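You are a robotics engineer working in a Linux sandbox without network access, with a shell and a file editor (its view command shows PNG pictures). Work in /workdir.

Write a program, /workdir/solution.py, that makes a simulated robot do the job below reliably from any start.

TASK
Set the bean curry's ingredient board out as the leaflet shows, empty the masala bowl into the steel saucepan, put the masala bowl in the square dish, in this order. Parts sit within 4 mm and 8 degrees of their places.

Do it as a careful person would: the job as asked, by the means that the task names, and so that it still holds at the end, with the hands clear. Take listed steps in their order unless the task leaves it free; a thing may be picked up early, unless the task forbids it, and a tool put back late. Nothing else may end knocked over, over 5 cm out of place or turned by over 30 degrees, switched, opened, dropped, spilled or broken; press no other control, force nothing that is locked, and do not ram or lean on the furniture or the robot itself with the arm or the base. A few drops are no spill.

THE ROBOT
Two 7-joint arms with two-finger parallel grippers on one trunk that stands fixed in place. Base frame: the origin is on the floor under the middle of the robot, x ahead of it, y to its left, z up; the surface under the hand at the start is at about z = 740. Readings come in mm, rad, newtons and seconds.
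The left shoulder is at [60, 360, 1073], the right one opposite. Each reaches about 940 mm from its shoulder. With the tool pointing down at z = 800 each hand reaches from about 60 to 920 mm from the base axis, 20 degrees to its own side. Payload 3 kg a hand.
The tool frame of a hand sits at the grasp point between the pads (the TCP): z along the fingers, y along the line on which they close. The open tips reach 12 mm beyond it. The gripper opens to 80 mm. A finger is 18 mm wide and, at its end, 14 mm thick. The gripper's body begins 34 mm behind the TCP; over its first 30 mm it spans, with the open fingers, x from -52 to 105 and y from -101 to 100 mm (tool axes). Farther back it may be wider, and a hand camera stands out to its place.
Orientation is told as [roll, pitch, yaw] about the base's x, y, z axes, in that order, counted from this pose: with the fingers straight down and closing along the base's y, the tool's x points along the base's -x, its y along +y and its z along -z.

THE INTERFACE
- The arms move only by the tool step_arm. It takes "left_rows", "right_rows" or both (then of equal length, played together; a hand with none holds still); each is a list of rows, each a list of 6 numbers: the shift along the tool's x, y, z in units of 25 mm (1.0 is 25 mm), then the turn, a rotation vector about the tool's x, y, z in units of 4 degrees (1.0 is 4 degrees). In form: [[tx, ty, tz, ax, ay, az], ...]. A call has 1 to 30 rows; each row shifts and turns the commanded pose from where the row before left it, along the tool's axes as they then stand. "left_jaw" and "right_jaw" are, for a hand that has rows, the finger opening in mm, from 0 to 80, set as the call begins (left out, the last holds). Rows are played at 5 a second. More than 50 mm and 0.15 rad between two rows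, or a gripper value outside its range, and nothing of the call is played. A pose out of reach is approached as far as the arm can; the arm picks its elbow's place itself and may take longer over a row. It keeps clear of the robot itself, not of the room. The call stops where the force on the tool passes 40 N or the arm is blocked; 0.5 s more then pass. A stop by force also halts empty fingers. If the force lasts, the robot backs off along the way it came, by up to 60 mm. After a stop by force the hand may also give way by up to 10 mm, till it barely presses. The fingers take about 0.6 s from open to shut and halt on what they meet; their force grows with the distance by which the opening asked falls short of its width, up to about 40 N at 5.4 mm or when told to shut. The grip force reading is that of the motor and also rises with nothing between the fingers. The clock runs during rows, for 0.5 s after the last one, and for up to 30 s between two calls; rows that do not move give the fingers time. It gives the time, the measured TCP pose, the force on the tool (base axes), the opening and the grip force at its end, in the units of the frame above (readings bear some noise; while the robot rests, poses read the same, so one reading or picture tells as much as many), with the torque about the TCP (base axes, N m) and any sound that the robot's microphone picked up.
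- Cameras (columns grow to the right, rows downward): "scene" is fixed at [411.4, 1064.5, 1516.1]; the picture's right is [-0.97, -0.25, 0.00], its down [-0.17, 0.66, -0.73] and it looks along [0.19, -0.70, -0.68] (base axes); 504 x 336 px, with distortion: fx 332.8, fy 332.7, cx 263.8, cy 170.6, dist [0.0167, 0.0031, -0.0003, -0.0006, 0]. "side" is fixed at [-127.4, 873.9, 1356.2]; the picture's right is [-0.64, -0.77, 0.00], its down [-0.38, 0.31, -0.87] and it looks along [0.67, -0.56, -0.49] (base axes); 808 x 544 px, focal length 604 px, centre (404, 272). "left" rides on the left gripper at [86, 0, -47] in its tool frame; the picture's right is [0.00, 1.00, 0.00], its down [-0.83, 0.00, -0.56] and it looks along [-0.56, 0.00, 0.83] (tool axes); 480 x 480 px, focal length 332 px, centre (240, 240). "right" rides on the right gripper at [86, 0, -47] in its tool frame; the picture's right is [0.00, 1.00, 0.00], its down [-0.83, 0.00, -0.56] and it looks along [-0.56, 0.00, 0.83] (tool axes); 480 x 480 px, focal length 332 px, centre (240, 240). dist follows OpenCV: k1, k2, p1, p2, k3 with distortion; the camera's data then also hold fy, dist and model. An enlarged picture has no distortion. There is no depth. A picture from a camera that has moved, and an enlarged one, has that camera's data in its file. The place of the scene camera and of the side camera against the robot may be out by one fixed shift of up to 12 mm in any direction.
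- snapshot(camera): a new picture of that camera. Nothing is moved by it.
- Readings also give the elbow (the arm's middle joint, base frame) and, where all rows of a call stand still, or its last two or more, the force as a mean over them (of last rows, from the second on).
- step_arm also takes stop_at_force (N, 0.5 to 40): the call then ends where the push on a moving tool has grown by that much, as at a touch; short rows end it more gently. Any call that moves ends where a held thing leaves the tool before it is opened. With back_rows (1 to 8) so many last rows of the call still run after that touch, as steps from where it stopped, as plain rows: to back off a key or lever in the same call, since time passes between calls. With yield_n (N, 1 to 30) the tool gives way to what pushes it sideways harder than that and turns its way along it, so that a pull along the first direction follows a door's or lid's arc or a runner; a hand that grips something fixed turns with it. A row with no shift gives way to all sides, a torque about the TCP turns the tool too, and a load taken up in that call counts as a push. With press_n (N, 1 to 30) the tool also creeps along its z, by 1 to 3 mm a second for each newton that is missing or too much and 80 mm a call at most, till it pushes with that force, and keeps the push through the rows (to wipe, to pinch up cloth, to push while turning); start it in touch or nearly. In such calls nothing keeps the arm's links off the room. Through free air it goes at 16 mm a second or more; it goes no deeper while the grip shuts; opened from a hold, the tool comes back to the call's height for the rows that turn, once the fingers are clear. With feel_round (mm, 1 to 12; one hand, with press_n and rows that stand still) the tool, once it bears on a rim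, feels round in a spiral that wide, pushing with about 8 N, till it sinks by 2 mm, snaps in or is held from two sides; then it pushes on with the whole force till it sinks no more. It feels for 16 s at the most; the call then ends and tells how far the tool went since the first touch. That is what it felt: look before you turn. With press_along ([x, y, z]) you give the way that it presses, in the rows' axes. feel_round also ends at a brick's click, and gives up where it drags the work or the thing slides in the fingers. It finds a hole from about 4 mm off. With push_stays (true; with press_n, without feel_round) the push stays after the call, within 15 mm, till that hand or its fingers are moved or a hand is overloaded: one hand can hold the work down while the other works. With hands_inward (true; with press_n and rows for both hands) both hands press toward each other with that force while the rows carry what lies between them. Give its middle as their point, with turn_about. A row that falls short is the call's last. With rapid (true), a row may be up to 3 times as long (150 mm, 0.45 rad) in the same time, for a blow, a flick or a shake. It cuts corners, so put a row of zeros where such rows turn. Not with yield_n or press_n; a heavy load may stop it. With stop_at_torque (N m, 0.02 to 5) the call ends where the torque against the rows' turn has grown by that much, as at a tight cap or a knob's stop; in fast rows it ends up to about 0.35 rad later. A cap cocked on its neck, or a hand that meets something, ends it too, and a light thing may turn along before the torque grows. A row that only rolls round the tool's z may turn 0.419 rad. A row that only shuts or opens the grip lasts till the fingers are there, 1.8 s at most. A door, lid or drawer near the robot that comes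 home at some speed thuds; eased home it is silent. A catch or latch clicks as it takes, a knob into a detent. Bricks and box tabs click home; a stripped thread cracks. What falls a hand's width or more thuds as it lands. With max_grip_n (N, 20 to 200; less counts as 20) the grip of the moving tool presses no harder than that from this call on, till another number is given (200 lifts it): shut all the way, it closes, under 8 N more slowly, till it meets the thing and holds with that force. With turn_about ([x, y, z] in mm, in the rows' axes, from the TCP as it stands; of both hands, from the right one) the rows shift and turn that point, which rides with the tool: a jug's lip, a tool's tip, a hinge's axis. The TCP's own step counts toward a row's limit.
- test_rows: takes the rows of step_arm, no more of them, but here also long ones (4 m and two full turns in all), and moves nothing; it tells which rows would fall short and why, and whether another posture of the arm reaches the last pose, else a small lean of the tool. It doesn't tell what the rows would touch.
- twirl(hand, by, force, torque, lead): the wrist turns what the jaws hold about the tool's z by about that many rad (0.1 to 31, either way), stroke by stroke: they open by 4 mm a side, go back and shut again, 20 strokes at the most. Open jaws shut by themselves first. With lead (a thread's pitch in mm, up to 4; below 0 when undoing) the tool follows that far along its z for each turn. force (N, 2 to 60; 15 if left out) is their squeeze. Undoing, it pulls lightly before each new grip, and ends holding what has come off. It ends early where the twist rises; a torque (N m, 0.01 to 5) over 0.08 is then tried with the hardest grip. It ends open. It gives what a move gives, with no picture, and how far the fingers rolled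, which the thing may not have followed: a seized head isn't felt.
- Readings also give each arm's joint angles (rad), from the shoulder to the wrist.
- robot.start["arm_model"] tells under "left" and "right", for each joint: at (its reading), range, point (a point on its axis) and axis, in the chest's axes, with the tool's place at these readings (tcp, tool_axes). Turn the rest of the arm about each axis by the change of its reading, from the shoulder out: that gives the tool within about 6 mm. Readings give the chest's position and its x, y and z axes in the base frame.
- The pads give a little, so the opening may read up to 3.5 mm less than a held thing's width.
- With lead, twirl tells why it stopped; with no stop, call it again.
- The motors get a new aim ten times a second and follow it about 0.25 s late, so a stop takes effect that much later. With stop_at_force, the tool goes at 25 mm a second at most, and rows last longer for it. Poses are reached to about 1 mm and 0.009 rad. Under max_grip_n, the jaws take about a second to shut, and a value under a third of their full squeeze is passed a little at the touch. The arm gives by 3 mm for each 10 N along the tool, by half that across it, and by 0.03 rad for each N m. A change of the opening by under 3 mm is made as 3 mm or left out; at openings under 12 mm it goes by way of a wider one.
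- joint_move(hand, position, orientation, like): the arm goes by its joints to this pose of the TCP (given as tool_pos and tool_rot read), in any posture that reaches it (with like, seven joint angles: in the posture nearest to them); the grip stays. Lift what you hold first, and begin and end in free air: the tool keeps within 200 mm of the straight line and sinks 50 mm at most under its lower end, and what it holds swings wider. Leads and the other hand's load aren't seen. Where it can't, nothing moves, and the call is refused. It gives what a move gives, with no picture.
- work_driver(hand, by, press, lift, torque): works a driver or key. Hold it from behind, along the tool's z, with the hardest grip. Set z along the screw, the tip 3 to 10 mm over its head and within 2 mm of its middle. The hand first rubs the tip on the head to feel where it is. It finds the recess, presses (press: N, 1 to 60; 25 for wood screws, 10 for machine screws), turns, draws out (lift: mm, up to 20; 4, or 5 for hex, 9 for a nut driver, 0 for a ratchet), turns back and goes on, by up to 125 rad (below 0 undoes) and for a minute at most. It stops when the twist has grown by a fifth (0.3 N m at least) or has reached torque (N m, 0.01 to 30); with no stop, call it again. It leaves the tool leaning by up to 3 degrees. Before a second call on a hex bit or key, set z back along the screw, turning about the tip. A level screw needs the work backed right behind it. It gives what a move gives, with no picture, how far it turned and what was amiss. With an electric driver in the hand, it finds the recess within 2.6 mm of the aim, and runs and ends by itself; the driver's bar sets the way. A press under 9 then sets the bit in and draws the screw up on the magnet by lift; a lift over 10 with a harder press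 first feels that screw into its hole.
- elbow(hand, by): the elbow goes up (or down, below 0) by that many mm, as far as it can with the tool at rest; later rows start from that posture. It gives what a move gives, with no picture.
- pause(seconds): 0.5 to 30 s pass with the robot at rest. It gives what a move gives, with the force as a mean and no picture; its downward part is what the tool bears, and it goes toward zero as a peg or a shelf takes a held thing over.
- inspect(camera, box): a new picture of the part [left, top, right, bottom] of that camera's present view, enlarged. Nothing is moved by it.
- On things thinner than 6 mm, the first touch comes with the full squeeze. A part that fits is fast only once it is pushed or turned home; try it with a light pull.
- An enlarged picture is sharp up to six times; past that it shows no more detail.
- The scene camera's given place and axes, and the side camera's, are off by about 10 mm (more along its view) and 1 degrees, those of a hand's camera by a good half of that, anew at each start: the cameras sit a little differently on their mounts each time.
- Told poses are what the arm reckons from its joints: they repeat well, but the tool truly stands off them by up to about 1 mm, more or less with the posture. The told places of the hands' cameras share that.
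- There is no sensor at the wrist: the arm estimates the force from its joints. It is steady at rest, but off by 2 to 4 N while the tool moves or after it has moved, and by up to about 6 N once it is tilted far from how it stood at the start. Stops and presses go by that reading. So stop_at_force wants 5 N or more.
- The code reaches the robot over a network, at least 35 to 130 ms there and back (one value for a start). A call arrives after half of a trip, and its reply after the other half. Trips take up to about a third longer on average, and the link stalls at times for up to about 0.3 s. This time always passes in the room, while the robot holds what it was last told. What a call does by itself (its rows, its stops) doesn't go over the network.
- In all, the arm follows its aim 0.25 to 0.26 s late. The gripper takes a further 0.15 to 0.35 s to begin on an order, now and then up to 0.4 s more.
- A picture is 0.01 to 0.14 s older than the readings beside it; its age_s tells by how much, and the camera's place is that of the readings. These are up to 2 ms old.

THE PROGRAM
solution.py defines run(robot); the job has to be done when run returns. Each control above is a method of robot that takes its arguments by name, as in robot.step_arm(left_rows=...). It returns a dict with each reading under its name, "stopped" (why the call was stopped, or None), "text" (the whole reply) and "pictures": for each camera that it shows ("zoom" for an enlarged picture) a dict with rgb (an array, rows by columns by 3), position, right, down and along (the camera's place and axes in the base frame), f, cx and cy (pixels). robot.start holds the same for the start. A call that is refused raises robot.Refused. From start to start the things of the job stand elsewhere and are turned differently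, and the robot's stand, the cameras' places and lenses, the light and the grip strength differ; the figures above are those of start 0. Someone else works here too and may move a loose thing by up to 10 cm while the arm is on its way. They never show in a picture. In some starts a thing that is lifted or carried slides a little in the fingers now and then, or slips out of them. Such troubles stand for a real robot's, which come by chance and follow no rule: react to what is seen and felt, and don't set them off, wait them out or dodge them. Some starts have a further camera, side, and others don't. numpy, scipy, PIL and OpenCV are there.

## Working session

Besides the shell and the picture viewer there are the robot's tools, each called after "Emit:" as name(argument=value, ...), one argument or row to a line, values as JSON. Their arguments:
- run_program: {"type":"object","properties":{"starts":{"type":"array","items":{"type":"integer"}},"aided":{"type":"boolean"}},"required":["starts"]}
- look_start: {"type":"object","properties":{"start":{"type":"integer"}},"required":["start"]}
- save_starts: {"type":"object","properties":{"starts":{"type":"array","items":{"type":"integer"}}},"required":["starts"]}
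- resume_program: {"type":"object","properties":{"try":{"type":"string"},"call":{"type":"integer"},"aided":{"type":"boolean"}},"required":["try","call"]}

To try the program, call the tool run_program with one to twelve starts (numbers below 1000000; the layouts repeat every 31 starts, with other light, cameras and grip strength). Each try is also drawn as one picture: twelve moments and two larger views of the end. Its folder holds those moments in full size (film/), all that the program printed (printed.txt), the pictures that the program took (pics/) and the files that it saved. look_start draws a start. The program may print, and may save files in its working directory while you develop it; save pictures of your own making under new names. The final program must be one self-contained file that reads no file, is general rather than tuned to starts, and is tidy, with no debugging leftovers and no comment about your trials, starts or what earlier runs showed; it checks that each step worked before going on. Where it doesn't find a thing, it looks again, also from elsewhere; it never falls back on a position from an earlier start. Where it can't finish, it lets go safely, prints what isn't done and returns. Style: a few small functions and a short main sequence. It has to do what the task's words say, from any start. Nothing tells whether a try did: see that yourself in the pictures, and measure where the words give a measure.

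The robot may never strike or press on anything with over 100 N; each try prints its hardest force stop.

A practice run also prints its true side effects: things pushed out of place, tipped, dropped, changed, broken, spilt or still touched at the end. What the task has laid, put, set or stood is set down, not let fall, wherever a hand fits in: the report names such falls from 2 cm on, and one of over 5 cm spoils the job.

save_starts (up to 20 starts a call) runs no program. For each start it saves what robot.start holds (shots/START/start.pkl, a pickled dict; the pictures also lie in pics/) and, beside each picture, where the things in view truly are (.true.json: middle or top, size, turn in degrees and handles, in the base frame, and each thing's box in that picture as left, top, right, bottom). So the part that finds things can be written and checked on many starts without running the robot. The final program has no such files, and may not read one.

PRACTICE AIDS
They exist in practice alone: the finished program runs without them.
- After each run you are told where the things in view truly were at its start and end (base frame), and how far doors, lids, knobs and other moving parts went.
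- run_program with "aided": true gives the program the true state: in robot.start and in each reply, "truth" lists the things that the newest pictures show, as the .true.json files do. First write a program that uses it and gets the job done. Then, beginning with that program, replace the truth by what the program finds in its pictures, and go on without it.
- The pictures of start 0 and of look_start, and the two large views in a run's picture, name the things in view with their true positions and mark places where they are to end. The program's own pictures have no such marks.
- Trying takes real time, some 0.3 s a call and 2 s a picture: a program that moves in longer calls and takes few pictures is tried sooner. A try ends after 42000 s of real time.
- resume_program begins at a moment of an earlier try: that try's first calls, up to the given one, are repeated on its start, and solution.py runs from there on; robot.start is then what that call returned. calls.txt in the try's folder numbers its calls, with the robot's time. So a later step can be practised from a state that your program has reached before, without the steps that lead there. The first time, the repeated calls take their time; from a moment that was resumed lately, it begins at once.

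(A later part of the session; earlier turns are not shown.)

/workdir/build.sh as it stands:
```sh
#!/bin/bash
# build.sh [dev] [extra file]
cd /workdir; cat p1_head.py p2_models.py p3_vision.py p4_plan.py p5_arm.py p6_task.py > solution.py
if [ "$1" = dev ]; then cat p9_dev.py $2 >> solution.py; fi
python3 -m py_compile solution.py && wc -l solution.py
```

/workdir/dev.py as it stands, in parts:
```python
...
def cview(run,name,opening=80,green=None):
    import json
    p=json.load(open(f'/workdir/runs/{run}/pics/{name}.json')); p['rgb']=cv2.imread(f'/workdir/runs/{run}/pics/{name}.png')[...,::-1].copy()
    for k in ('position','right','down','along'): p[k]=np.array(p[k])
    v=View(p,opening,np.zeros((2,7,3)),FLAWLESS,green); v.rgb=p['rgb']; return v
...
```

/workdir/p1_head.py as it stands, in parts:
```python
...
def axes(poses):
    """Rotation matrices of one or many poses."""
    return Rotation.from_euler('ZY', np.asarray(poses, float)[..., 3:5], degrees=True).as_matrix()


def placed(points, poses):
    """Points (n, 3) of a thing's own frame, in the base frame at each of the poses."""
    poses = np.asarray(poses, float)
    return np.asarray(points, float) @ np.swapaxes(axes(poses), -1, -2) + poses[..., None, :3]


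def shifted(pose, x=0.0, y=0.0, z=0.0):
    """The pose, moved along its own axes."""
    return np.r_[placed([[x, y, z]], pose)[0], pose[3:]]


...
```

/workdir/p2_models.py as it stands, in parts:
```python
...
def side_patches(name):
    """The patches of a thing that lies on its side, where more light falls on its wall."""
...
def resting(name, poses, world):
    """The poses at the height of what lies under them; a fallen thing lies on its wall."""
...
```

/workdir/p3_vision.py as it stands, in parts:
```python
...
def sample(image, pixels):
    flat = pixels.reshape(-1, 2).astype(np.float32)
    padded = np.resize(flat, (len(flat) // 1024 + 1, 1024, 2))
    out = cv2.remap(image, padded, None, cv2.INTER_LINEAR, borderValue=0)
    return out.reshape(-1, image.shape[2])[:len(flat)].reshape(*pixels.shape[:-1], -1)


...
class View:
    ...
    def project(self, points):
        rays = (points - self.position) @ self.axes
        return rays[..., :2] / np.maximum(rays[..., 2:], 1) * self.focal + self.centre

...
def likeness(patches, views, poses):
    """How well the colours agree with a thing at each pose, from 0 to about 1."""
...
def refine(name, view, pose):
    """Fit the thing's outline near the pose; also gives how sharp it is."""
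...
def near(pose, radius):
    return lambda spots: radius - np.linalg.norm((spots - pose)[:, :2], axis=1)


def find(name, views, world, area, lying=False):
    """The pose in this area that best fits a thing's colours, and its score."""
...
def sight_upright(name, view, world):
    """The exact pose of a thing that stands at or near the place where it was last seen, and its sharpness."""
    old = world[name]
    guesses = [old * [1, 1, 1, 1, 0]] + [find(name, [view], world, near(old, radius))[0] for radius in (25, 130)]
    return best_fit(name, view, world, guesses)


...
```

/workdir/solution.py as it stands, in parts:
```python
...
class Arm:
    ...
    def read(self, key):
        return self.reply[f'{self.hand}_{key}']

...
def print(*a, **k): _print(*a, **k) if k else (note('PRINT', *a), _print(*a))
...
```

Emit:
run_program(
  starts=[170,171,174,165],
  aided=true,
)

```text
start 170: the program ran to its end; ended at 290 s after 192 calls; force stops 0; side effects: none; picture: runs/038_start170/film.png
truly, at the start (base frame, mm): ingredient board middle [636.0, 60.0, 749.0], turned -90.0 degrees; curry spoon middle [612.0, 287.0, 747.0], turned 3.0 degrees; oil cruet middle [802.0, 290.0, 797.0], turned 92.0 degrees; pepper grinder middle [660.0, 501.0, 795.0], turned -81.0 degrees; salt cellar middle [833.0, 366.0, 776.0], turned -34.0 degrees; tomato jug middle [813.0, -18.0, 778.0], turned -105.0 degrees; chickpea pot middle [829.0, 176.0, 765.0], turned -38.0 degrees; butter bean pot middle [522.0, 363.0, 765.0], turned -9.0 degrees; baked bean pot middle [783.0, 473.0, 765.0], turned -82.0 degrees; chilli dish middle [633.0, 408.0, 755.0], turned -25.0 degrees; masala bowl middle [547.0, -235.0, 757.0], turned -122.0 degrees; steel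 saucepan middle [811.0, -276.0, 795.0], turned -27.0 degrees; saucer top [555.0, -351.0, 744.0], turned -90.0 degrees; square dish middle [555.0, -351.0, 746.0], turned -90.0 degrees; cork mat middle [753.0, -246.0, 744.0], turned -89.0 degrees
truly, at the end (base frame, mm): ingredient board middle [636.0, 60.0, 749.0], turned -90.0 degrees; curry spoon middle [612.0, 287.0, 747.0], turned 3.0 degrees; oil cruet middle [802.0, 290.0, 797.0], turned 92.0 degrees; pepper grinder middle [660.0, 501.0, 795.0], turned -81.0 degrees; salt cellar middle [833.0, 366.0, 776.0], turned -34.0 degrees; tomato jug middle [813.0, -18.0, 778.0], turned -105.0 degrees; chickpea pot middle [829.0, 176.0, 765.0], turned -38.0 degrees; butter bean pot middle [522.0, 363.0, 765.0], turned -9.0 degrees; baked bean pot middle [783.0, 473.0, 765.0], turned -82.0 degrees; chilli dish middle [633.0, 408.0, 755.0], turned -25.0 degrees; masala bowl middle [555.0, -351.0, 761.0], turned -152.0 degrees; steel saucepan middle [811.0, -276.0, 795.0], turned -27.0 degrees; saucer top [555.0, -351.0, 744.0], turned -90.0 degrees
Trouble: the bowl is not in the middle of the dish
Trouble: the hand does not hold the bowl
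Done.

start 171: the program ran to its end; ended at 283 s after 175 calls; force stops 0; side effects: none; picture: runs/038_start171/film.png
truly, at the start (base frame, mm): ingredient board middle [646.0, 66.0, 749.0], turned -89.0 degrees; curry spoon middle [626.0, 288.0, 747.0], turned 0.0 degrees; oil cruet middle [795.0, 346.0, 797.0], turned -73.0 degrees; pepper grinder middle [484.0, 25.0, 795.0], turned 0.0 degrees; salt cellar middle [713.0, 348.0, 776.0], turned -22.0 degrees; tomato jug middle [824.0, 127.0, 778.0], turned 87.0 degrees; chickpea pot middle [620.0, 529.0, 765.0], turned -93.0 degrees; butter bean pot middle [516.0, 514.0, 765.0], turned -154.0 degrees; baked bean pot middle [860.0, 467.0, 765.0], turned 68.0 degrees; chilli dish middle [619.0, 447.0, 755.0], turned 95.0 degrees; masala bowl middle [568.0, -219.0, 757.0], turned -91.0 degrees; steel saucepan middle [850.0, -320.0, 789.0], turned -4.0 degrees; saucer top [539.0, -359.0, 744.0], turned -69.0 degrees; cork mat middle [747.0, -239.0, 744.0], turned -76.0 degrees; square dish middle [539.0, -359.0, 746.0], turned -69.0 degrees
truly, at the end (base frame, mm): ingredient board middle [646.0, 66.0, 749.0], turned -89.0 degrees; curry spoon middle [626.0, 288.0, 747.0], turned 0.0 degrees; oil cruet middle [795.0, 346.0, 797.0], turned -73.0 degrees; pepper grinder middle [484.0, 25.0, 795.0], turned 0.0 degrees; salt cellar middle [713.0, 348.0, 776.0], turned -22.0 degrees; tomato jug middle [824.0, 127.0, 778.0], turned 87.0 degrees; chickpea pot middle [620.0, 529.0, 765.0], turned -93.0 degrees; butter bean pot middle [516.0, 514.0, 765.0], turned -154.0 degrees; baked bean pot middle [860.0, 467.0, 765.0], turned 68.0 degrees; chilli dish middle [619.0, 447.0, 755.0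], turned 95.0 degrees; masala bowl middle [538.0, -360.0, 761.0], turned -81.0 degrees; steel saucepan middle [850.0, -320.0, 789.0], turned -4.0 degrees; saucer top [539.0, -359.0, 744.0], turned -69.0 degrees; square dish middle [539.0, -359.0, 746.0], turned -69.0 degrees
Trouble: the bowl is not in the middle of the dish
Done.

start 174: the program ran to its end; ended at 272 s after 176 calls; force stops 0; side effects: none; picture: runs/038_start174/film.png
truly, at the start (base frame, mm): ingredient board middle [565.0, -61.0, 749.0], turned -87.0 degrees; curry spoon middle [506.0, 180.0, 747.0], turned -7.0 degrees; oil cruet middle [711.0, 208.0, 797.0], turned 15.0 degrees; pepper grinder middle [649.0, 309.0, 795.0], turned 119.0 degrees; salt cellar middle [667.0, 409.0, 776.0], turned 119.0 degrees; tomato jug middle [759.0, 30.0, 778.0], turned -16.0 degrees; chickpea pot middle [780.0, 287.0, 765.0], turned -168.0 degrees; butter bean pot middle [419.0, 298.0, 765.0], turned 19.0 degrees; baked bean pot middle [543.0, 336.0, 765.0], turned 133.0 degrees; chilli dish middle [452.0, 412.0, 755.0], turned -82.0 degrees; masala bowl middle [362.0, -240.0, 757.0], turned -136.0 degrees; steel saucepan middle [662.0, -474.0, 795.0], turned -56.0 degrees; saucer top [414.0, -435.0, 744.0], turned -103.0 degrees
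truly, at the end (base frame, mm): ingredient board middle [565.0, -61.0, 749.0], turned -87.0 degrees; curry spoon middle [506.0, 180.0, 747.0], turned -7.0 degrees; oil cruet middle [711.0, 208.0, 797.0], turned 15.0 degrees; pepper grinder middle [649.0, 309.0, 795.0], turned 119.0 degrees; salt cellar middle [667.0, 409.0, 776.0], turned 119.0 degrees; tomato jug middle [759.0, 30.0, 778.0], turned -16.0 degrees; chickpea pot middle [780.0, 287.0, 765.0], turned -168.0 degrees; butter bean pot middle [419.0, 298.0, 765.0], turned 19.0 degrees; baked bean pot middle [543.0, 336.0, 765.0], turned 133.0 degrees; chilli dish middle [452.0, 412.0, 755.0], turned -82.0 degrees; masala bowl middle [414.0, -436.0, 761.0], turned -85.0 degrees; steel saucepan middle [662.0, -474.0, 795.0], turned -56.0 degrees; saucer top [414.0, -435.0, 744.0], turned -103.0 degrees; square dish middle [414.0, -435.0, 746.0], turned -103.0 degrees
Trouble: the bowl is not in the middle of the dish
Done.

start 165: the program ran to its end; ended at 264 s after 174 calls; force stops 0; side effects: none; picture: runs/038_start165/film.png
truly, at the start (base frame, mm): ingredient board middle [651.0, 149.0, 749.0], turned -89.0 degrees; curry spoon middle [632.0, 383.0, 747.0], turned -3.0 degrees; oil cruet middle [824.0, 313.0, 797.0], turned 2.0 degrees; pepper grinder middle [570.0, 455.0, 795.0], turned -94.0 degrees; salt cellar middle [525.0, 634.0, 776.0], turned -12.0 degrees; tomato jug middle [844.0, 116.0, 778.0], turned -104.0 degrees; chickpea pot middle [630.0, 550.0, 765.0], turned -90.0 degrees; butter bean pot middle [706.0, 502.0, 765.0], turned -93.0 degrees; baked bean pot middle [823.0, 489.0, 765.0], turned 100.0 degrees; chilli dish middle [517.0, 556.0,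 755.0], turned -57.0 degrees; masala bowl middle [550.0, -103.0, 757.0], turned 28.0 degrees; steel saucepan middle [827.0, -180.0, 795.0], turned -12.0 degrees; saucer top [528.0, -237.0, 744.0], turned -106.0 degrees
truly, at the end (base frame, mm): ingredient board middle [651.0, 149.0, 749.0], turned -89.0 degrees; curry spoon middle [632.0, 383.0, 747.0], turned -3.0 degrees; oil cruet middle [824.0, 313.0, 797.0], turned 2.0 degrees; pepper grinder middle [570.0, 455.0, 795.0], turned -94.0 degrees; salt cellar middle [525.0, 634.0, 776.0], turned -12.0 degrees; tomato jug middle [844.0, 116.0, 778.0], turned -104.0 degrees; chickpea pot middle [630.0, 550.0, 765.0], turned -90.0 degrees; butter bean pot middle [706.0, 502.0, 765.0], turned -93.0 degrees; baked bean pot middle [823.0, 489.0, 765.0], turned 100.0 degrees; chilli dish middle [517.0, 556.0, 755.0], turned -57.0 degrees; masala bowl middle [528.0, -237.0, 761.0], turned 58.0 degrees; steel saucepan middle [827.0, -180.0, 795.0], turned -12.0 degrees; saucer top [528.0, -237.0, 744.0], turned -106.0 degrees
Trouble: the bowl is not in the middle of the dish
Done.
```

```bash
cd /workdir && ./build.sh && awk 'length>120' solution.py; grep -n -E "\bnote\(|hook|pickle|EXPO|\bopen\(|truth|TODO" solution.py; python3 - <<'E'
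import ast,re
s=open('solution.py').read(); t=ast.parse(s)
names=[n.name for n in ast.walk(t) if isinstance(n,(ast.FunctionDef,ast.ClassDef))]+[x.id for n in t.body if isinstance(n,ast.Assign) for tt in n.targets for x in ast.walk(tt) if isinstance(x,ast.Name)]
print('unused:',[n for n in names if len(re.findall(r'\b'+n+r'\b',s))<2])
print('longest:',sorted(((n.end_lineno-n.lineno+1,n.name) for n in ast.walk(t) if isinstance(n,ast.FunctionDef)),reverse=True)[:5])
E
cp solution.py sol_v39.txt; for p in p2_models p3_vision p4_plan p6_task; do cp $p.py ${p%%_*}_v39.py; done
```

```text
1418 solution.py
unused: ['run']
longest: [(30, 'fit_board'), (26, 'look_at'), (23, 'calibrate'), (21, 'pick'), (20, 'seat')]
```

Emit:
run_program(
  starts=[212,213,214,215,216,217,218,219,220,221,222,223],
)

```text
start 212: the program ran to its end; ended at 625 s after 414 calls; force stops 0; side effects: none; picture: runs/039_start212/film.png
truly, at the start (base frame, mm): ingredient board middle [586.0, 66.0, 749.0], turned -90.0 degrees; curry spoon middle [576.0, 288.0, 747.0], turned 0.0 degrees; oil cruet middle [611.0, 360.0, 797.0], turned -161.0 degrees; pepper grinder middle [418.0, 40.0, 795.0], turned 79.0 degrees; salt cellar middle [490.0, 376.0, 776.0], turned 126.0 degrees; tomato jug middle [800.0, -61.0, 778.0], turned 84.0 degrees; chickpea pot middle [767.0, 268.0, 765.0], turned -20.0 degrees; butter bean pot middle [615.0, 470.0, 765.0], turned -106.0 degrees; baked bean pot middle [707.0, 375.0, 765.0], turned -94.0 degrees; chilli dish middle [753.0, 474.0, 755.0], turned -161.0 degrees; masala bowl middle [486.0, -236.0, 757.0], turned 25.0 degrees; steel saucepan middle [747.0, -251.0, 795.0], turned -15.0 degrees; saucer top [487.0, -364.0,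 744.0], turned -121.0 degrees
truly, at the end (base frame, mm): ingredient board middle [586.0, 66.0, 749.0], turned -90.0 degrees; curry spoon middle [501.0, 67.0, 758.0], turned -90.0 degrees; oil cruet middle [671.0, 195.0, 808.0], turned -161.0 degrees; pepper grinder middle [671.0, 112.0, 806.0], turned 79.0 degrees; salt cellar middle [672.0, 34.0, 787.0], turned 16.0 degrees; tomato jug middle [669.0, -64.0, 789.0], turned -90.0 degrees; chickpea pot middle [584.0, 196.0, 776.0], turned -59.0 degrees; butter bean pot middle [583.0, 109.0, 776.0], turned -117.0 degrees; baked bean pot middle [583.0, 23.0, 776.0], turned 56.0 degrees; chilli dish middle [583.0, -63.0, 766.0], turned -161.0 degrees; masala bowl middle [487.0, -363.0, 761.0], turned 15.0 degrees; steel saucepan middle [747.0, -251.0, 795.0], turned -15.0 degrees; saucer top [487.0, -364.0, 744.0], turned -121.0 degrees; square dish middle [487.0, -364.0, 746.0], turned -121.0 degrees
Done.

start 213: the program ran to its end; ended at 1111 s after 673 calls; force stops 0; side effects: none; picture: runs/039_start213/film.png
truly, at the start (base frame, mm): ingredient board middle [541.0, 148.0, 749.0], turned -87.0 degrees; curry spoon middle [726.0, 467.0, 747.0], turned 84.0 degrees; oil cruet middle [608.0, 440.0, 797.0], turned 109.0 degrees; pepper grinder middle [446.0, 492.0, 795.0], turned -69.0 degrees; salt cellar middle [806.0, 377.0, 776.0], turned -113.0 degrees; tomato jug middle [773.0, 22.0, 778.0], turned -14.0 degrees; chickpea pot middle [528.0, 467.0, 765.0], turned -101.0 degrees; butter bean pot middle [434.0, 407.0, 765.0], turned 137.0 degrees; baked bean pot middle [747.0, 190.0, 765.0], turned 22.0 degrees; chilli dish middle [509.0, 633.0, 755.0], turned -164.0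 degrees; masala bowl middle [453.0, -138.0, 757.0], turned -39.0 degrees; steel saucepan middle [727.0, -251.0, 794.0], turned -106.0 degrees; saucer top [462.0, -271.0, 744.0], turned -98.0 degrees
truly, at the end (base frame, mm): ingredient board middle [541.0, 148.0, 749.0], turned -87.0 degrees; curry spoon middle [726.0, 467.0, 747.0], turned 84.0 degrees; oil cruet middle [608.0, 440.0, 797.0], turned 109.0 degrees; pepper grinder middle [563.0, -101.0, 795.0], turned 4.0 degrees; salt cellar middle [806.0, 377.0, 776.0], turned -113.0 degrees; tomato jug middle [773.0, 22.0, 778.0], turned -14.0 degrees; chickpea pot middle [528.0, 467.0, 765.0], turned -101.0 degrees; butter bean pot middle [434.0, 407.0, 765.0], turned 137.0 degrees; baked bean pot middle [747.0, 190.0, 765.0], turned 22.0 degrees; chilli dish middle [509.0, 633.0, 755.0], turned -164.0 degrees; masala bowl middle [453.0, -138.0, 757.0], turned -39.0 degrees; steel saucepan middle [727.0, -251.0, 794.0], turned -106.0 degrees; saucer top [462.0, -271.0, 744.0], turned -98.0 degrees
Trouble: the left arm did not get there (stopped in row 18 (left hand): the held thing left the tool; the commanded pose is now the measured one)
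Trouble: could not find the pepper
Trouble: could not find the pepper
Trouble: could not find the pepper
Trouble: could not find the pepper
Trouble: could not find the pepper
Not done: set out the pepper, set out the oil, set out the jug, set out the salt, set out the butter beans, set out the chickpeas, set out the chilli, set out the baked beans, set out the spoon, empty the masala bowl, put the bowl in the dish

start 214: the program ran to its end; ended at 631 s after 424 calls; force stops 0; side effects: none; picture: runs/039_start214/film.png
truly, at the start (base frame, mm): ingredient board middle [610.0, 66.0, 749.0], turned -89.0 degrees; curry spoon middle [630.0, 299.0, 747.0], turned 1.0 degrees; oil cruet middle [852.0, 127.0, 797.0], turned 119.0 degrees; pepper grinder middle [689.0, 371.0, 795.0], turned 20.0 degrees; salt cellar middle [848.0, 235.0, 776.0], turned -51.0 degrees; tomato jug middle [838.0, -13.0, 778.0], turned 90.0 degrees; chickpea pot middle [608.0, 445.0, 765.0], turned 4.0 degrees; butter bean pot middle [551.0, 550.0, 765.0], turned 157.0 degrees; baked bean pot middle [866.0, 337.0, 765.0], turned -72.0 degrees; chilli dish middle [709.0, 561.0, 755.0], turned 161.0 degrees; masala bowl middle [568.0, -203.0, 757.0], turned -39.0 degrees; steel saucepan middle [825.0, -313.0, 792.0], turned 10.0 degrees; saucer top [553.0, -374.0, 744.0], turned -98.0 degrees
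truly, at the end (base frame, mm): ingredient board middle [610.0, 66.0, 749.0], turned -89.0 degrees; curry spoon middle [525.0, 65.0, 758.0], turned -89.0 degrees; oil cruet middle [692.0, 196.0, 808.0], turned 119.0 degrees; pepper grinder middle [694.0, 114.0, 806.0], turned 31.0 degrees; salt cellar middle [695.0, 36.0, 787.0], turned -24.0 degrees; tomato jug middle [696.0, -62.0, 789.0], turned -88.0 degrees; chickpea pot middle [605.0, 195.0, 776.0], turned -75.0 degrees; butter bean pot middle [606.0, 109.0, 776.0], turned -132.0 degrees; baked bean pot middle [607.0, 22.0, 776.0], turned -61.0 degrees; chilli dish middle [609.0, -63.0, 766.0], turned 121.0 degrees; masala bowl middle [553.0, -374.0, 761.0], turned -49.0 degrees; steel saucepan middle [826.0, -313.0, 792.0], turned 10.0 degrees; saucer top [553.0, -374.0, 744.0], turned -98.0 degrees; square dish middle [553.0, -374.0, 746.0], turned -98.0 degrees
Trouble: no longer see the salt at the same place
Done.

start 215: the program ran to its end; ended at 650 s after 432 calls; force stops 0; side effects: none; picture: runs/039_start215/film.png
truly, at the start (base frame, mm): ingredient board middle [545.0, 60.0, 749.0], turned -93.0 degrees; curry spoon middle [576.0, 288.0, 747.0], turned 0.0 degrees; oil cruet middle [722.0, 179.0, 797.0], turned 129.0 degrees; pepper grinder middle [553.0, 457.0, 795.0], turned 116.0 degrees; salt cellar middle [809.0, 368.0, 776.0], turned 41.0 degrees; tomato jug middle [828.0, -134.0, 778.0], turned -106.0 degrees; chickpea pot middle [696.0, 367.0, 765.0], turned 109.0 degrees; butter bean pot middle [469.0, 393.0, 765.0], turned -71.0 degrees; baked bean pot middle [436.0, 513.0, 765.0], turned -84.0 degrees; chilli dish middle [560.0, 551.0, 755.0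], turned -159.0 degrees; masala bowl middle [545.0, -196.0, 757.0], turned 60.0 degrees; steel saucepan middle [785.0, -369.0, 788.0], turned -40.0 degrees; saucer top [509.0, -362.0, 744.0], turned -76.0 degrees; cork mat middle [692.0, -239.0, 744.0], turned -88.0 degrees; square dish middle [509.0, -362.0, 746.0], turned -76.0 degrees
truly, at the end (base frame, mm): ingredient board middle [545.0, 60.0, 749.0], turned -93.0 degrees; curry spoon middle [459.0, 65.0, 758.0], turned -94.0 degrees; oil cruet middle [637.0, 184.0, 808.0], turned 125.0 degrees; pepper grinder middle [632.0, 102.0, 806.0], turned 113.0 degrees; salt cellar middle [628.0, 25.0, 787.0], turned 57.0 degrees; tomato jug middle [621.0, -74.0, 789.0], turned -93.0 degrees; chickpea pot middle [549.0, 190.0, 776.0], turned 16.0 degrees; butter bean pot middle [543.0, 104.0, 776.0], turned -76.0 degrees; baked bean pot middle [539.0, 18.0, 776.0], turned 43.0 degrees; chilli dish middle [533.0, -68.0, 766.0], turned -152.0 degrees; masala bowl middle [508.0, -362.0, 761.0], turned 91.0 degrees; steel saucepan middle [785.0, -369.0, 788.0], turned -40.0 degrees; saucer top [509.0, -362.0, 744.0], turned -76.0 degrees; square dish middle [509.0, -362.0, 746.0], turned -76.0 degrees
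Trouble: the hand did not get down round the butter beans
Done.

start 216: the program ran to its end; ended at 628 s after 421 calls; force stops 0; side effects: none; picture: runs/039_start216/film.png
truly, at the start (base frame, mm): ingredient board middle [586.0, 110.0, 749.0], turned -90.0 degrees; curry spoon middle [602.0, 355.0, 747.0], turned -6.0 degrees; oil cruet middle [812.0, 461.0, 797.0], turned -145.0 degrees; pepper grinder middle [567.0, 601.0, 795.0], turned 177.0 degrees; salt cellar middle [778.0, 563.0, 776.0], turned -117.0 degrees; tomato jug middle [781.0, 141.0, 778.0], turned 129.0 degrees; chickpea pot middle [645.0, 469.0, 765.0], turned -105.0 degrees; butter bean pot middle [539.0, 451.0, 765.0], turned -62.0 degrees; baked bean pot middle [824.0, 356.0, 765.0], turned -171.0 degrees; chilli dish middle [461.0, 555.0, 755.0], turned -96.0 degrees; masala bowl middle [475.0, -156.0, 757.0], turned -118.0 degrees; steel saucepan middle [713.0, -244.0, 795.0], turned -41.0 degrees; saucer top [469.0, -290.0, 744.0], turned -94.0 degrees
truly, at the end (base frame, mm): ingredient board middle [586.0, 110.0, 749.0], turned -90.0 degrees; curry spoon middle [499.0, 109.0, 758.0], turned -90.0 degrees; oil cruet middle [670.0, 239.0, 808.0], turned -135.0 degrees; pepper grinder middle [671.0, 157.0, 806.0], turned -175.0 degrees; salt cellar middle [671.0, 79.0, 787.0], turned -127.0 degrees; tomato jug middle [669.0, -20.0, 789.0], turned -90.0 degrees; chickpea pot middle [581.0, 239.0, 776.0], turned -15.0 degrees; butter bean pot middle [583.0, 153.0, 776.0], turned -42.0 degrees; baked bean pot middle [583.0, 67.0, 776.0], turned -151.0 degrees; chilli dish middle [581.0, -19.0, 766.0], turned 164.0 degrees; masala bowl middle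 [470.0, -291.0, 761.0], turned 62.0 degrees; steel saucepan middle [713.0, -244.0, 795.0], turned -41.0 degrees; saucer top [469.0, -290.0, 744.0], turned -94.0 degrees
Trouble: the hand does not hold the pepper
Done.

start 217: the program ran to its end; ended at 648 s after 442 calls; force stops 0; side effects: none; picture: runs/039_start217/film.png
truly, at the start (base frame, mm): ingredient board middle [568.0, 249.0, 749.0], turned -94.0 degrees; curry spoon middle [417.0, 578.0, 747.0], turned 94.0 degrees; oil cruet middle [758.0, 377.0, 797.0], turned -7.0 degrees; pepper grinder middle [775.0, 276.0, 795.0], turned -3.0 degrees; salt cellar middle [790.0, 546.0, 776.0], turned -102.0 degrees; tomato jug middle [797.0, 142.0, 778.0], turned -179.0 degrees; chickpea pot middle [508.0, 506.0, 765.0], turned -135.0 degrees; butter bean pot middle [542.0, 609.0, 765.0], turned -118.0 degrees; baked bean pot middle [648.0, 618.0, 765.0], turned -63.0 degrees; chilli dish middle [757.0, 471.0, 755.0], turned 178.0 degrees; masala bowl middle [654.0, -31.0, 757.0], turned 20.0 degrees; steel saucepan middle [733.0, -226.0, 795.0], turned -19.0 degrees; saucer top [477.0, -164.0, 744.0], turned -99.0 degrees
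truly, at the end (base frame, mm): ingredient board middle [568.0, 249.0, 749.0], turned -94.0 degrees; curry spoon middle [482.0, 254.0, 758.0], turned -95.0 degrees; oil cruet middle [661.0, 373.0, 808.0], turned -1.0 degrees; pepper grinder middle [655.0, 290.0, 806.0], turned -7.0 degrees; salt cellar middle [650.0, 214.0, 787.0], turned -105.0 degrees; tomato jug middle [643.0, 114.0, 789.0], turned -95.0 degrees; chickpea pot middle [573.0, 379.0, 776.0], turned 141.0 degrees; butter bean pot middle [566.0, 293.0, 776.0], turned 177.0 degrees; baked bean pot middle [561.0, 206.0, 776.0], turned -107.0 degrees; chilli dish middle [554.0, 120.0, 766.0], turned 141.0 degrees; masala bowl middle [479.0, -163.0, 761.0], turned -160.0 degrees; steel saucepan middle [733.0, -226.0, 795.0], turned -19.0 degrees; saucer top [477.0, -164.0, 744.0], turned -99.0 degrees
Trouble: did not get the spoon to the right place
Done.

start 218: the program ran to its end; ended at 661 s after 416 calls; force stops 0; side effects: none; picture: runs/039_start218/film.png
truly, at the start (base frame, mm): ingredient board middle [570.0, -6.0, 749.0], turned 92.0 degrees; curry spoon middle [648.0, 262.0, 747.0], turned 21.0 degrees; oil cruet middle [781.0, 26.0, 797.0], turned 99.0 degrees; pepper grinder middle [812.0, 245.0, 795.0], turned -72.0 degrees; salt cellar middle [592.0, 449.0, 776.0], turned 98.0 degrees; tomato jug middle [800.0, -133.0, 778.0], turned -63.0 degrees; chickpea pot middle [458.0, 532.0, 765.0], turned -177.0 degrees; butter bean pot middle [457.0, 307.0, 765.0], turned 180.0 degrees; baked bean pot middle [597.0, 381.0, 765.0], turned 179.0 degrees; chilli dish middle [487.0, 426.0, 755.0], turned -104.0 degrees; masala bowl middle [472.0, -249.0,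 757.0], turned -80.0 degrees; steel saucepan middle [709.0, -357.0, 796.0], turned 164.0 degrees; saucer top [471.0, -376.0, 744.0], turned -96.0 degrees; cork mat middle [653.0, -308.0, 744.0], turned -91.0 degrees
truly, at the end (base frame, mm): ingredient board middle [570.0, -6.0, 749.0], turned 92.0 degrees; curry spoon middle [656.0, 0.0, 758.0], turned 92.0 degrees; oil cruet middle [490.0, -138.0, 808.0], turned 90.0 degrees; pepper grinder middle [488.0, -56.0, 806.0], turned -69.0 degrees; salt cellar middle [485.0, 22.0, 787.0], turned 121.0 degrees; tomato jug middle [481.0, 122.0, 789.0], turned 92.0 degrees; chickpea pot middle [579.0, -135.0, 776.0], turned 85.0 degrees; butter bean pot middle [575.0, -49.0, 776.0], turned 2.0 degrees; baked bean pot middle [572.0, 37.0, 776.0], turned 81.0 degrees; chilli dish middle [569.0, 123.0, 766.0], turned 68.0 degrees; masala bowl middle [472.0, -375.0, 761.0], turned -150.0 degrees; steel saucepan middle [709.0, -357.0, 796.0], turned 164.0 degrees; saucer top [471.0, -376.0, 744.0], turned -96.0 degrees; square dish middle [471.0, -376.0, 746.0], turned -96.0 degrees
Done.

start 219: the program ran to its end; ended at 584 s after 406 calls; force stops 0; side effects: none; picture: runs/039_start219/film.png
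truly, at the start (base frame, mm): ingredient board middle [594.0, 163.0, 749.0], turned -91.0 degrees; curry spoon middle [536.0, 397.0, 747.0], turned -5.0 degrees; oil cruet middle [694.0, 462.0, 797.0], turned 6.0 degrees; pepper grinder middle [494.0, 653.0, 795.0], turned 23.0 degrees; salt cellar middle [490.0, 474.0, 776.0], turned 59.0 degrees; tomato jug middle [788.0, 280.0, 778.0], turned -135.0 degrees; chickpea pot middle [672.0, 556.0, 765.0], turned -120.0 degrees; butter bean pot middle [399.0, 254.0, 765.0], turned 100.0 degrees; baked bean pot middle [795.0, 452.0, 765.0], turned 86.0 degrees; chilli dish middle [555.0, 566.0, 755.0], turned -154.0 degrees; masala bowl middle [501.0, -93.0, 757.0], turned -86.0 degrees; steel saucepan middle [738.0, -172.0, 795.0], turned -19.0 degrees; saucer top [487.0, -261.0, 744.0], turned -68.0 degrees; cork mat middle [677.0, -151.0, 744.0], turned -81.0 degrees
truly, at the end (base frame, mm): ingredient board middle [594.0, 163.0, 749.0], turned -91.0 degrees; curry spoon middle [507.0, 164.0, 758.0], turned -91.0 degrees; oil cruet middle [680.0, 290.0, 808.0], turned 15.0 degrees; pepper grinder middle [679.0, 208.0, 806.0], turned 2.0 degrees; salt cellar middle [677.0, 129.0, 787.0], turned -12.0 degrees; tomato jug middle [674.0, 31.0, 789.0], turned -91.0 degrees; chickpea pot middle [592.0, 292.0, 776.0], turned -101.0 degrees; butter bean pot middle [590.0, 206.0, 776.0], turned -91.0 degrees; baked bean pot middle [590.0, 120.0, 776.0], turned 65.0 degrees; chilli dish middle [587.0, 34.0, 766.0], turned 15.0 degrees; masala bowl middle [487.0, -260.0, 761.0], turned 64.0 degrees; steel saucepan middle [738.0, -172.0, 795.0], turned -19.0 degrees; saucer top [487.0, -261.0, 744.0], turned -68.0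 degrees
Done.

start 220: the program ran to its end; ended at 620 s after 407 calls; force stops 0; side effects: none; picture: runs/039_start220/film.png
truly, at the start (base frame, mm): ingredient board middle [536.0, 10.0, 749.0], turned -90.0 degrees; curry spoon middle [519.0, 229.0, 747.0], turned 0.0 degrees; oil cruet middle [718.0, 131.0, 797.0], turned 172.0 degrees; pepper grinder middle [643.0, 486.0, 795.0], turned 51.0 degrees; salt cellar middle [706.0, 252.0, 776.0], turned 48.0 degrees; tomato jug middle [743.0, -43.0, 778.0], turned -97.0 degrees; chickpea pot middle [607.0, 408.0, 765.0], turned 170.0 degrees; butter bean pot middle [402.0, 350.0, 765.0], turned -113.0 degrees; baked bean pot middle [585.0, 320.0, 765.0], turned 82.0 degrees; chilli dish middle [421.0, 494.0, 755.0], turned -68.0 degrees; masala bowl middle [352.0, -86.0, 757.0], turned 0.0 degrees; steel saucepan middle [793.0, -273.0, 787.0], turned -99.0 degrees; saucer top [428.0, -314.0, 744.0], turned -167.0 degrees
truly, at the end (base frame, mm): ingredient board middle [536.0, 10.0, 749.0], turned -90.0 degrees; curry spoon middle [449.0, 10.0, 758.0], turned -90.0 degrees; oil cruet middle [621.0, 140.0, 808.0], turned -178.0 degrees; pepper grinder middle [620.0, 57.0, 806.0], turned 61.0 degrees; salt cellar middle [621.0, -21.0, 787.0], turned 8.0 degrees; tomato jug middle [619.0, -120.0, 789.0], turned -92.0 degrees; chickpea pot middle [532.0, 139.0, 776.0], turned -110.0 degrees; butter bean pot middle [533.0, 54.0, 776.0], turned 17.0 degrees; baked bean pot middle [532.0, -33.0, 776.0], turned -98.0 degrees; chilli dish middle [532.0, -119.0, 766.0], turned 132.0 degrees; masala bowl middle [428.0, -314.0, 761.0], turned 11.0 degrees; steel saucepan middle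 [793.0, -273.0, 787.0], turned -99.0 degrees; saucer top [428.0, -314.0, 744.0], turned -167.0 degrees; square dish middle [428.0, -314.0, 746.0], turned -167.0 degrees
Done.

start 221: the program ran to its end; ended at 627 s after 419 calls; force stops 0; side effects: none; picture: runs/039_start221/film.png
truly, at the start (base frame, mm): ingredient board middle [586.0, 110.0, 749.0], turned -90.0 degrees; curry spoon middle [553.0, 357.0, 747.0], turned -4.0 degrees; oil cruet middle [521.0, 499.0, 797.0], turned 118.0 degrees; pepper grinder middle [422.0, 229.0, 795.0], turned -34.0 degrees; salt cellar middle [724.0, 350.0, 776.0], turned 91.0 degrees; tomato jug middle [776.0, 81.0, 778.0], turned 7.0 degrees; chickpea pot middle [693.0, 563.0, 765.0], turned 85.0 degrees; butter bean pot middle [577.0, 604.0, 765.0], turned 40.0 degrees; baked bean pot middle [818.0, 485.0, 765.0], turned -48.0 degrees; chilli dish middle [442.0, 507.0, 755.0], turned -85.0 degrees; masala bowl middle [418.0, 111.0, 757.0], turned -176.0 degrees; steel saucepan middle [760.0, -285.0, 795.0], turned -33.0 degrees; saucer top [465.0, -246.0, 744.0], turned 31.0 degrees; cork mat middle [654.0, -249.0, 744.0], turned -80.0 degrees
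truly, at the end (base frame, mm): ingredient board middle [586.0, 110.0, 749.0], turned -90.0 degrees; curry spoon middle [501.0, 108.0, 758.0], turned -90.0 degrees; oil cruet middle [670.0, 238.0, 808.0], turned 118.0 degrees; pepper grinder middle [670.0, 156.0, 806.0], turned -34.0 degrees; salt cellar middle [671.0, 78.0, 787.0], turned 107.0 degrees; tomato jug middle [671.0, -21.0, 789.0], turned -90.0 degrees; chickpea pot middle [582.0, 240.0, 776.0], turned 94.0 degrees; butter bean pot middle [582.0, 152.0, 776.0], turned 120.0 degrees; baked bean pot middle [582.0, 66.0, 776.0], turned -8.0 degrees; chilli dish middle [582.0, -20.0, 766.0], turned 15.0 degrees; masala bowl middle [464.0, -244.0, 761.0], turned -47.0 degrees; steel saucepan middle [760.0, -285.0, 795.0], turned -33.0 degrees; saucer top [465.0, -246.0, 744.0], turned 31.0 degrees
Trouble: no longer see the salt at the same place
Done.

start 222: the program ran to its end; ended at 729 s after 473 calls; force stops 0; side effects: none; picture: runs/039_start222/film.png
truly, at the start (base frame, mm): ingredient board middle [667.0, 63.0, 749.0], turned -89.0 degrees; curry spoon middle [565.0, 289.0, 747.0], turned 3.0 degrees; oil cruet middle [736.0, 531.0, 797.0], turned -10.0 degrees; pepper grinder middle [877.0, 204.0, 795.0], turned 172.0 degrees; salt cellar middle [631.0, 372.0, 776.0], turned 117.0 degrees; tomato jug middle [853.0, 52.0, 778.0], turned 103.0 degrees; chickpea pot middle [748.0, 303.0, 765.0], turned -68.0 degrees; butter bean pot middle [539.0, 375.0, 765.0], turned -60.0 degrees; baked bean pot middle [869.0, 439.0, 765.0], turned -140.0 degrees; chilli dish middle [621.0, 490.0, 755.0], turned 151.0 degrees; masala bowl middle [508.0, -213.0, 757.0],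 turned -45.0 degrees; steel saucepan middle [778.0, -366.0, 795.0], turned -83.0 degrees; saucer top [549.0, -363.0, 744.0], turned -92.0 degrees
truly, at the end (base frame, mm): ingredient board middle [667.0, 63.0, 749.0], turned -89.0 degrees; curry spoon middle [582.0, 63.0, 758.0], turned -89.0 degrees; oil cruet middle [751.0, 194.0, 808.0], turned -9.0 degrees; pepper grinder middle [750.0, 113.0, 806.0], turned 132.0 degrees; salt cellar middle [752.0, 32.0, 787.0], turned 114.0 degrees; tomato jug middle [754.0, -66.0, 789.0], turned -89.0 degrees; chickpea pot middle [662.0, 193.0, 776.0], turned -57.0 degrees; butter bean pot middle [663.0, 107.0, 776.0], turned 110.0 degrees; baked bean pot middle [665.0, 20.0, 776.0], turned -129.0 degrees; chilli dish middle [666.0, -65.0, 766.0], turned -119.0 degrees; masala bowl middle [549.0, -363.0, 761.0], turned -64.0 degrees; steel saucepan middle [778.0, -366.0, 795.0], turned -83.0 degrees; saucer top [549.0, -363.0, 744.0], turned -92.0 degrees; square dish middle [549.0, -363.0, 746.0], turned -92.0 degrees
Trouble: the left arm did not get there (stopped in row 4 (left hand): the held thing left the tool; the commanded pose is now the measured one)
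Done.

start 223: the program ran to its end; ended at 622 s after 408 calls; force stops 0; side effects: none; picture: runs/039_start223/film.png
truly, at the start (base frame, mm): ingredient board middle [594.0, 151.0, 749.0], turned -90.0 degrees; curry spoon middle [534.0, 404.0, 747.0], turned -3.0 degrees; oil cruet middle [802.0, 53.0, 797.0], turned -63.0 degrees; pepper grinder middle [530.0, 588.0, 795.0], turned 99.0 degrees; salt cellar middle [803.0, 592.0, 776.0], turned 177.0 degrees; tomato jug middle [816.0, 294.0, 778.0], turned 61.0 degrees; chickpea pot middle [567.0, 671.0, 765.0], turned 138.0 degrees; butter bean pot middle [509.0, 509.0, 765.0], turned -79.0 degrees; baked bean pot middle [769.0, 410.0, 765.0], turned 48.0 degrees; chilli dish middle [666.0, 507.0, 755.0], turned -89.0 degrees; masala bowl middle [516.0, -92.0, 757.0], turned 152.0 degrees; steel saucepan middle [736.0, -250.0, 790.0], turned -8.0 degrees; saucer top [483.0, -225.0, 744.0], turned -116.0 degrees; cork mat middle [659.0, -146.0, 744.0], turned -84.0 degrees
truly, at the end (base frame, mm): ingredient board middle [594.0, 151.0, 749.0], turned -90.0 degrees; curry spoon middle [508.0, 150.0, 758.0], turned -90.0 degrees; oil cruet middle [679.0, 280.0, 808.0], turned -42.0 degrees; pepper grinder middle [678.0, 198.0, 806.0], turned 69.0 degrees; salt cellar middle [678.0, 121.0, 787.0], turned -163.0 degrees; tomato jug middle [678.0, 21.0, 789.0], turned -89.0 degrees; chickpea pot middle [590.0, 279.0, 776.0], turned 48.0 degrees; butter bean pot middle [590.0, 193.0, 776.0], turned -99.0 degrees; baked bean pot middle [590.0, 108.0, 776.0], turned 68.0 degrees; chilli dish middle [591.0, 22.0, 766.0], turned -39.0 degrees; masala bowl middle [483.0, -225.0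, 761.0], turned -108.0 degrees; steel saucepan middle [736.0, -250.0, 790.0], turned -8.0 degrees; saucer top [483.0, -225.0, 744.0], turned -116.0 degrees
Done.
```

```bash
cd /workdir; grep -n -i -E "stopped|left the" runs/039_start213/calls.txt | head -3 | cut -c1-200; python3 - <<'E'
import glob,cv2,numpy as np
f=sorted(glob.glob('runs/039_start213/pics/*.png')); print(len(f))
ims=[]
for x in f[20:44]:
    a=cv2.resize(cv2.imread(x),(280,280),interpolation=cv2.INTER_AREA); cv2.putText(a,x.split('/')[-1][:-4],(5,20),0,.6,(0,255,255),2); ims.append(a)
cv2.imwrite('v/a.png',np.vstack([np.hstack(ims[i:i+6]) for i in range(0,24,6)]))
E
```

```text
149
```

View /workdir/v/a.png

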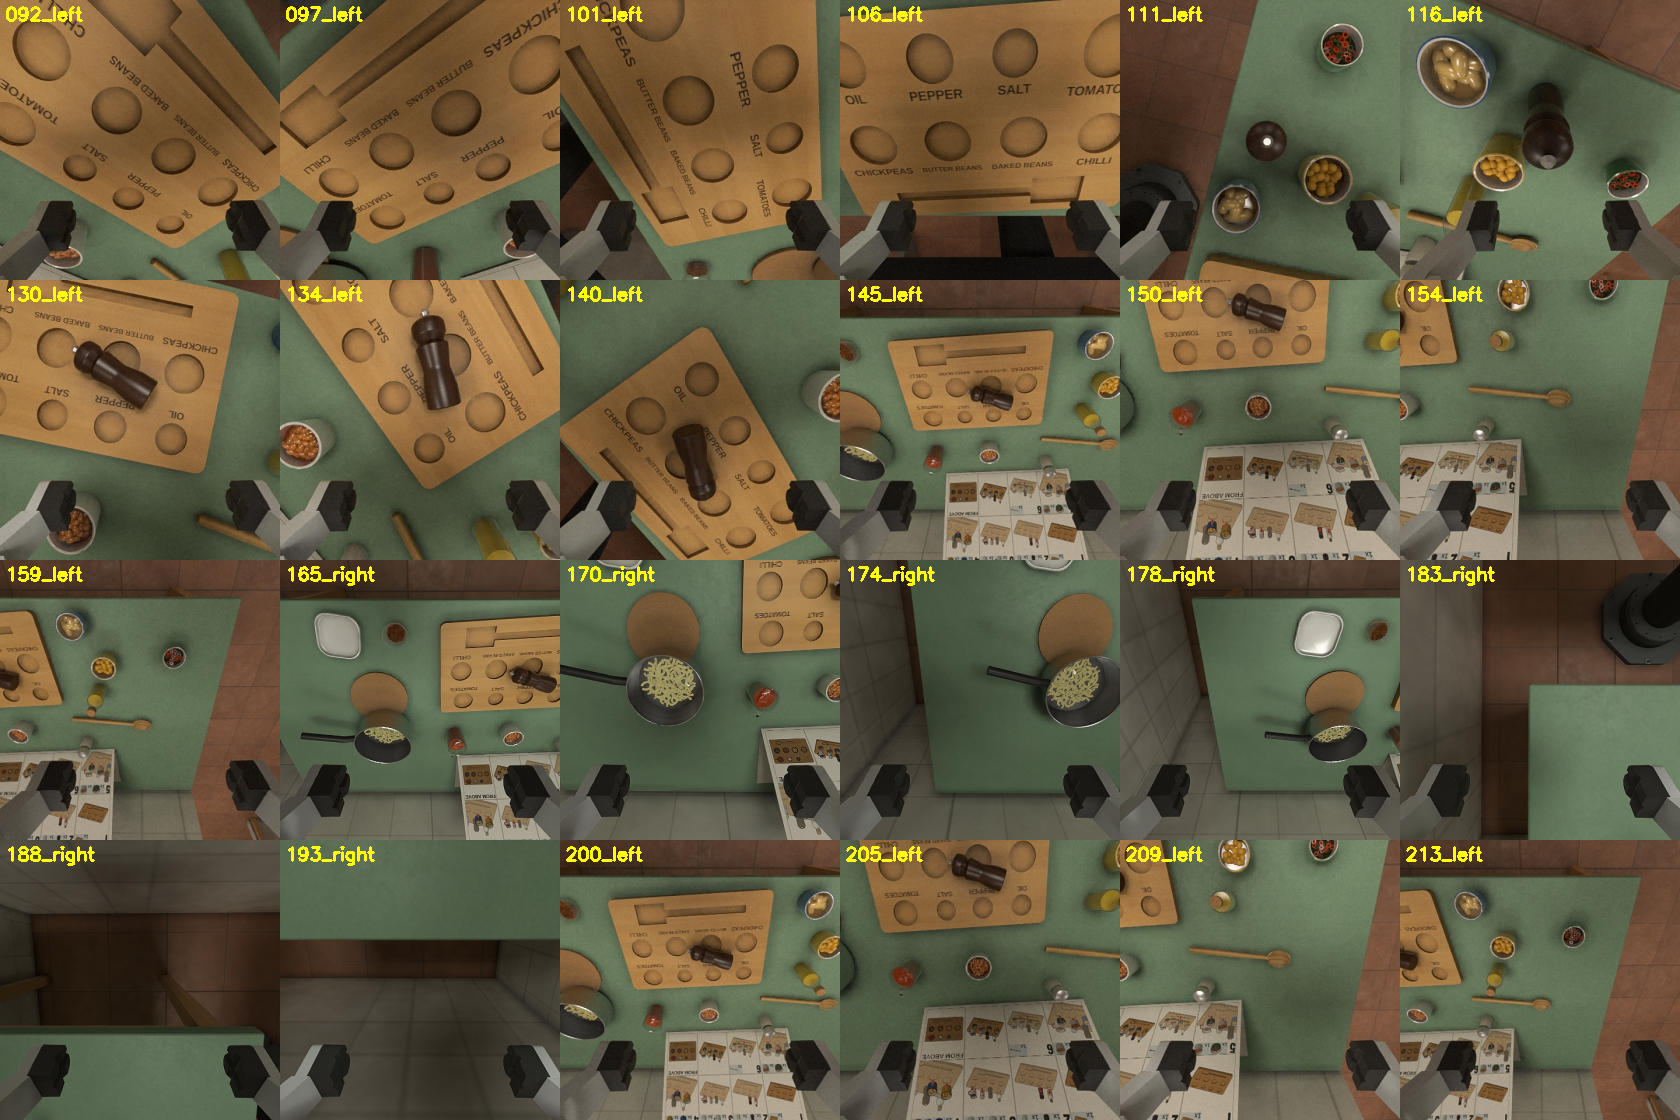

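```bash
cd /workdir && cat > t2.py <<'E'
from dev import *
run='039_start213'
g=cview(run,'111_left').green
W={'board':np.array([541,148,740,-87,0.]),'leaflet':np.array([860,150,740,-87,0.]),'pepper':np.array([620,200,751,0,0.]),'baked beans':np.array([747,190,740,0,0.])}
for n in ('130_left','134_left','140_left'):
    v=cview(run,n,80,g); print(n,v.position,v.green-g)
    t=v.position+v.axes[:,2]*240; W['pepper'][:2]=t[:2]; print(' target',t,'up',sight_upright('pepper',v,W))
    for r in (70,160):
        p,s=find('pepper',[v],W,near(W['pepper'],r),True); print(' ',r,p,round(s,2))
        m=shifted(p,z=50)
        for yaw in range(0,360,30):
            q,sh=refine('pepper',v,resting('pepper',shifted(np.r_[m[:3],yaw,90],z=-50),W))
            if sh>.75:
                P=side_patches('pepper'); print('    ',q,round(sh,2),likeness(P[:1],[v],q[None]).round(2),likeness(P,[v],q[None]).round(2),np.median(sample(v.tint,v.project(placed(P[0][0],q))),0),P[0][1])
E
python3 t2.py; python3 - <<'E'
import glob,cv2,numpy as np
f=[x for x in sorted(glob.glob('/workdir/runs/039_start213/pics/*.png'))]
ims=[]
for x in f[44:]:
    if 'right' in x or len(ims)>=36: continue
    a=cv2.resize(cv2.imread(x),(180,180),interpolation=cv2.INTER_AREA); cv2.putText(a,x.split('/')[-1][:3],(5,15),0,.5,(0,255,255),1); ims.append(a)
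cv2.imwrite('/workdir/v/a.png',np.vstack([np.hstack(ims[i:i+9]) for i in range(0,36,9)]))
E
```

```text
130_left [ 598.5  240.1 1011.6] [ 0.01 -0.01 -0.12]
 target [598.8  240.21 771.6 ] up (None, 0)
  70 [575.99 248.49 777.8  251.36  90.66] 0.5
     [540.71 153.98 777.8   72.92  90.66] 1.0 [0.23] [0.22] [ 0.41 -0.05 -0.49] [ 0.32 -0.03 -0.68]
     [572.05 241.68 777.8  249.74  90.66] 0.91 [0.26] [0.25] [ 0.46 -0.06 -0.63] [ 0.32 -0.03 -0.68]
     [568.18 243.9  777.8  252.8   90.66] 1.12 [0.21] [0.2] [ 0.47 -0.06 -0.61] [ 0.32 -0.03 -0.68]
  160 [575.96 248.43 777.8  251.38  90.66] 0.5
     [540.7  153.91 777.8   72.94  90.66] 1.0 [0.23] [0.22] [ 0.42 -0.05 -0.49] [ 0.32 -0.03 -0.68]
     [572.01 241.61 777.8  249.66  90.66] 0.91 [0.26] [0.25] [ 0.46 -0.05 -0.63] [ 0.32 -0.03 -0.68]
     [568.25 243.93 777.8  252.78  90.66] 1.12 [0.21] [0.21] [ 0.47 -0.06 -0.62] [ 0.32 -0.03 -0.68]
134_left [ 579.8  207.7 1007.4] [ 0.01 -0.01 -0.1 ]
 target [600.02 240.61 770.53] up (None, 0)
  70 [542.46 148.09 777.8   72.8   90.66] 0.51
     [538.04 150.13 777.8   72.72  90.66] 0.83 [0.27] [0.26] [ 0.42 -0.06 -0.38] [ 0.32 -0.03 -0.68]
     [569.32 238.32 777.8  250.06  90.66] 0.79 [0.25] [0.24] [ 0.48 -0.07 -0.61] [ 0.32 -0.03 -0.68]
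     [565.87 239.93 777.8  252.63  90.66] 1.05 [0.21] [0.2] [ 0.47 -0.06 -0.63] [ 0.32 -0.03 -0.68]
  160 [721.12 253.31 759.8   41.71  90.66] 0.55
     [790.49 324.16 759.8  255.87  90.66] 0.78 [0.04] [0.01] [0.15 0.12 0.12] [ 0.32 -0.03 -0.68]
     [753.95 327.63 759.8  272.5   90.66] 1.04 [0.08] [0.02] [ 0.16  0.12 -0.06] [ 0.32 -0.03 -0.68]
140_left [637.9 309.2 997.2] [ 0.01 -0.01 -0.07]
 target [596.76 239.86 771.15] up (None, 0)
  70 [586.7  241.55 777.8  249.68  90.66] 0.46
     [581.06 236.8  777.8  250.55  90.66] 0.99 [0.37] [0.33] [ 0.45 -0.04 -0.82] [ 0.32 -0.03 -0.68]
     [577.93 237.51 777.8  252.42  90.66] 1.2 [0.32] [0.29] [ 0.45 -0.04 -0.73] [ 0.32 -0.03 -0.68]
  160 [484.73 204.94 773.3  166.51  90.66] 0.72
```

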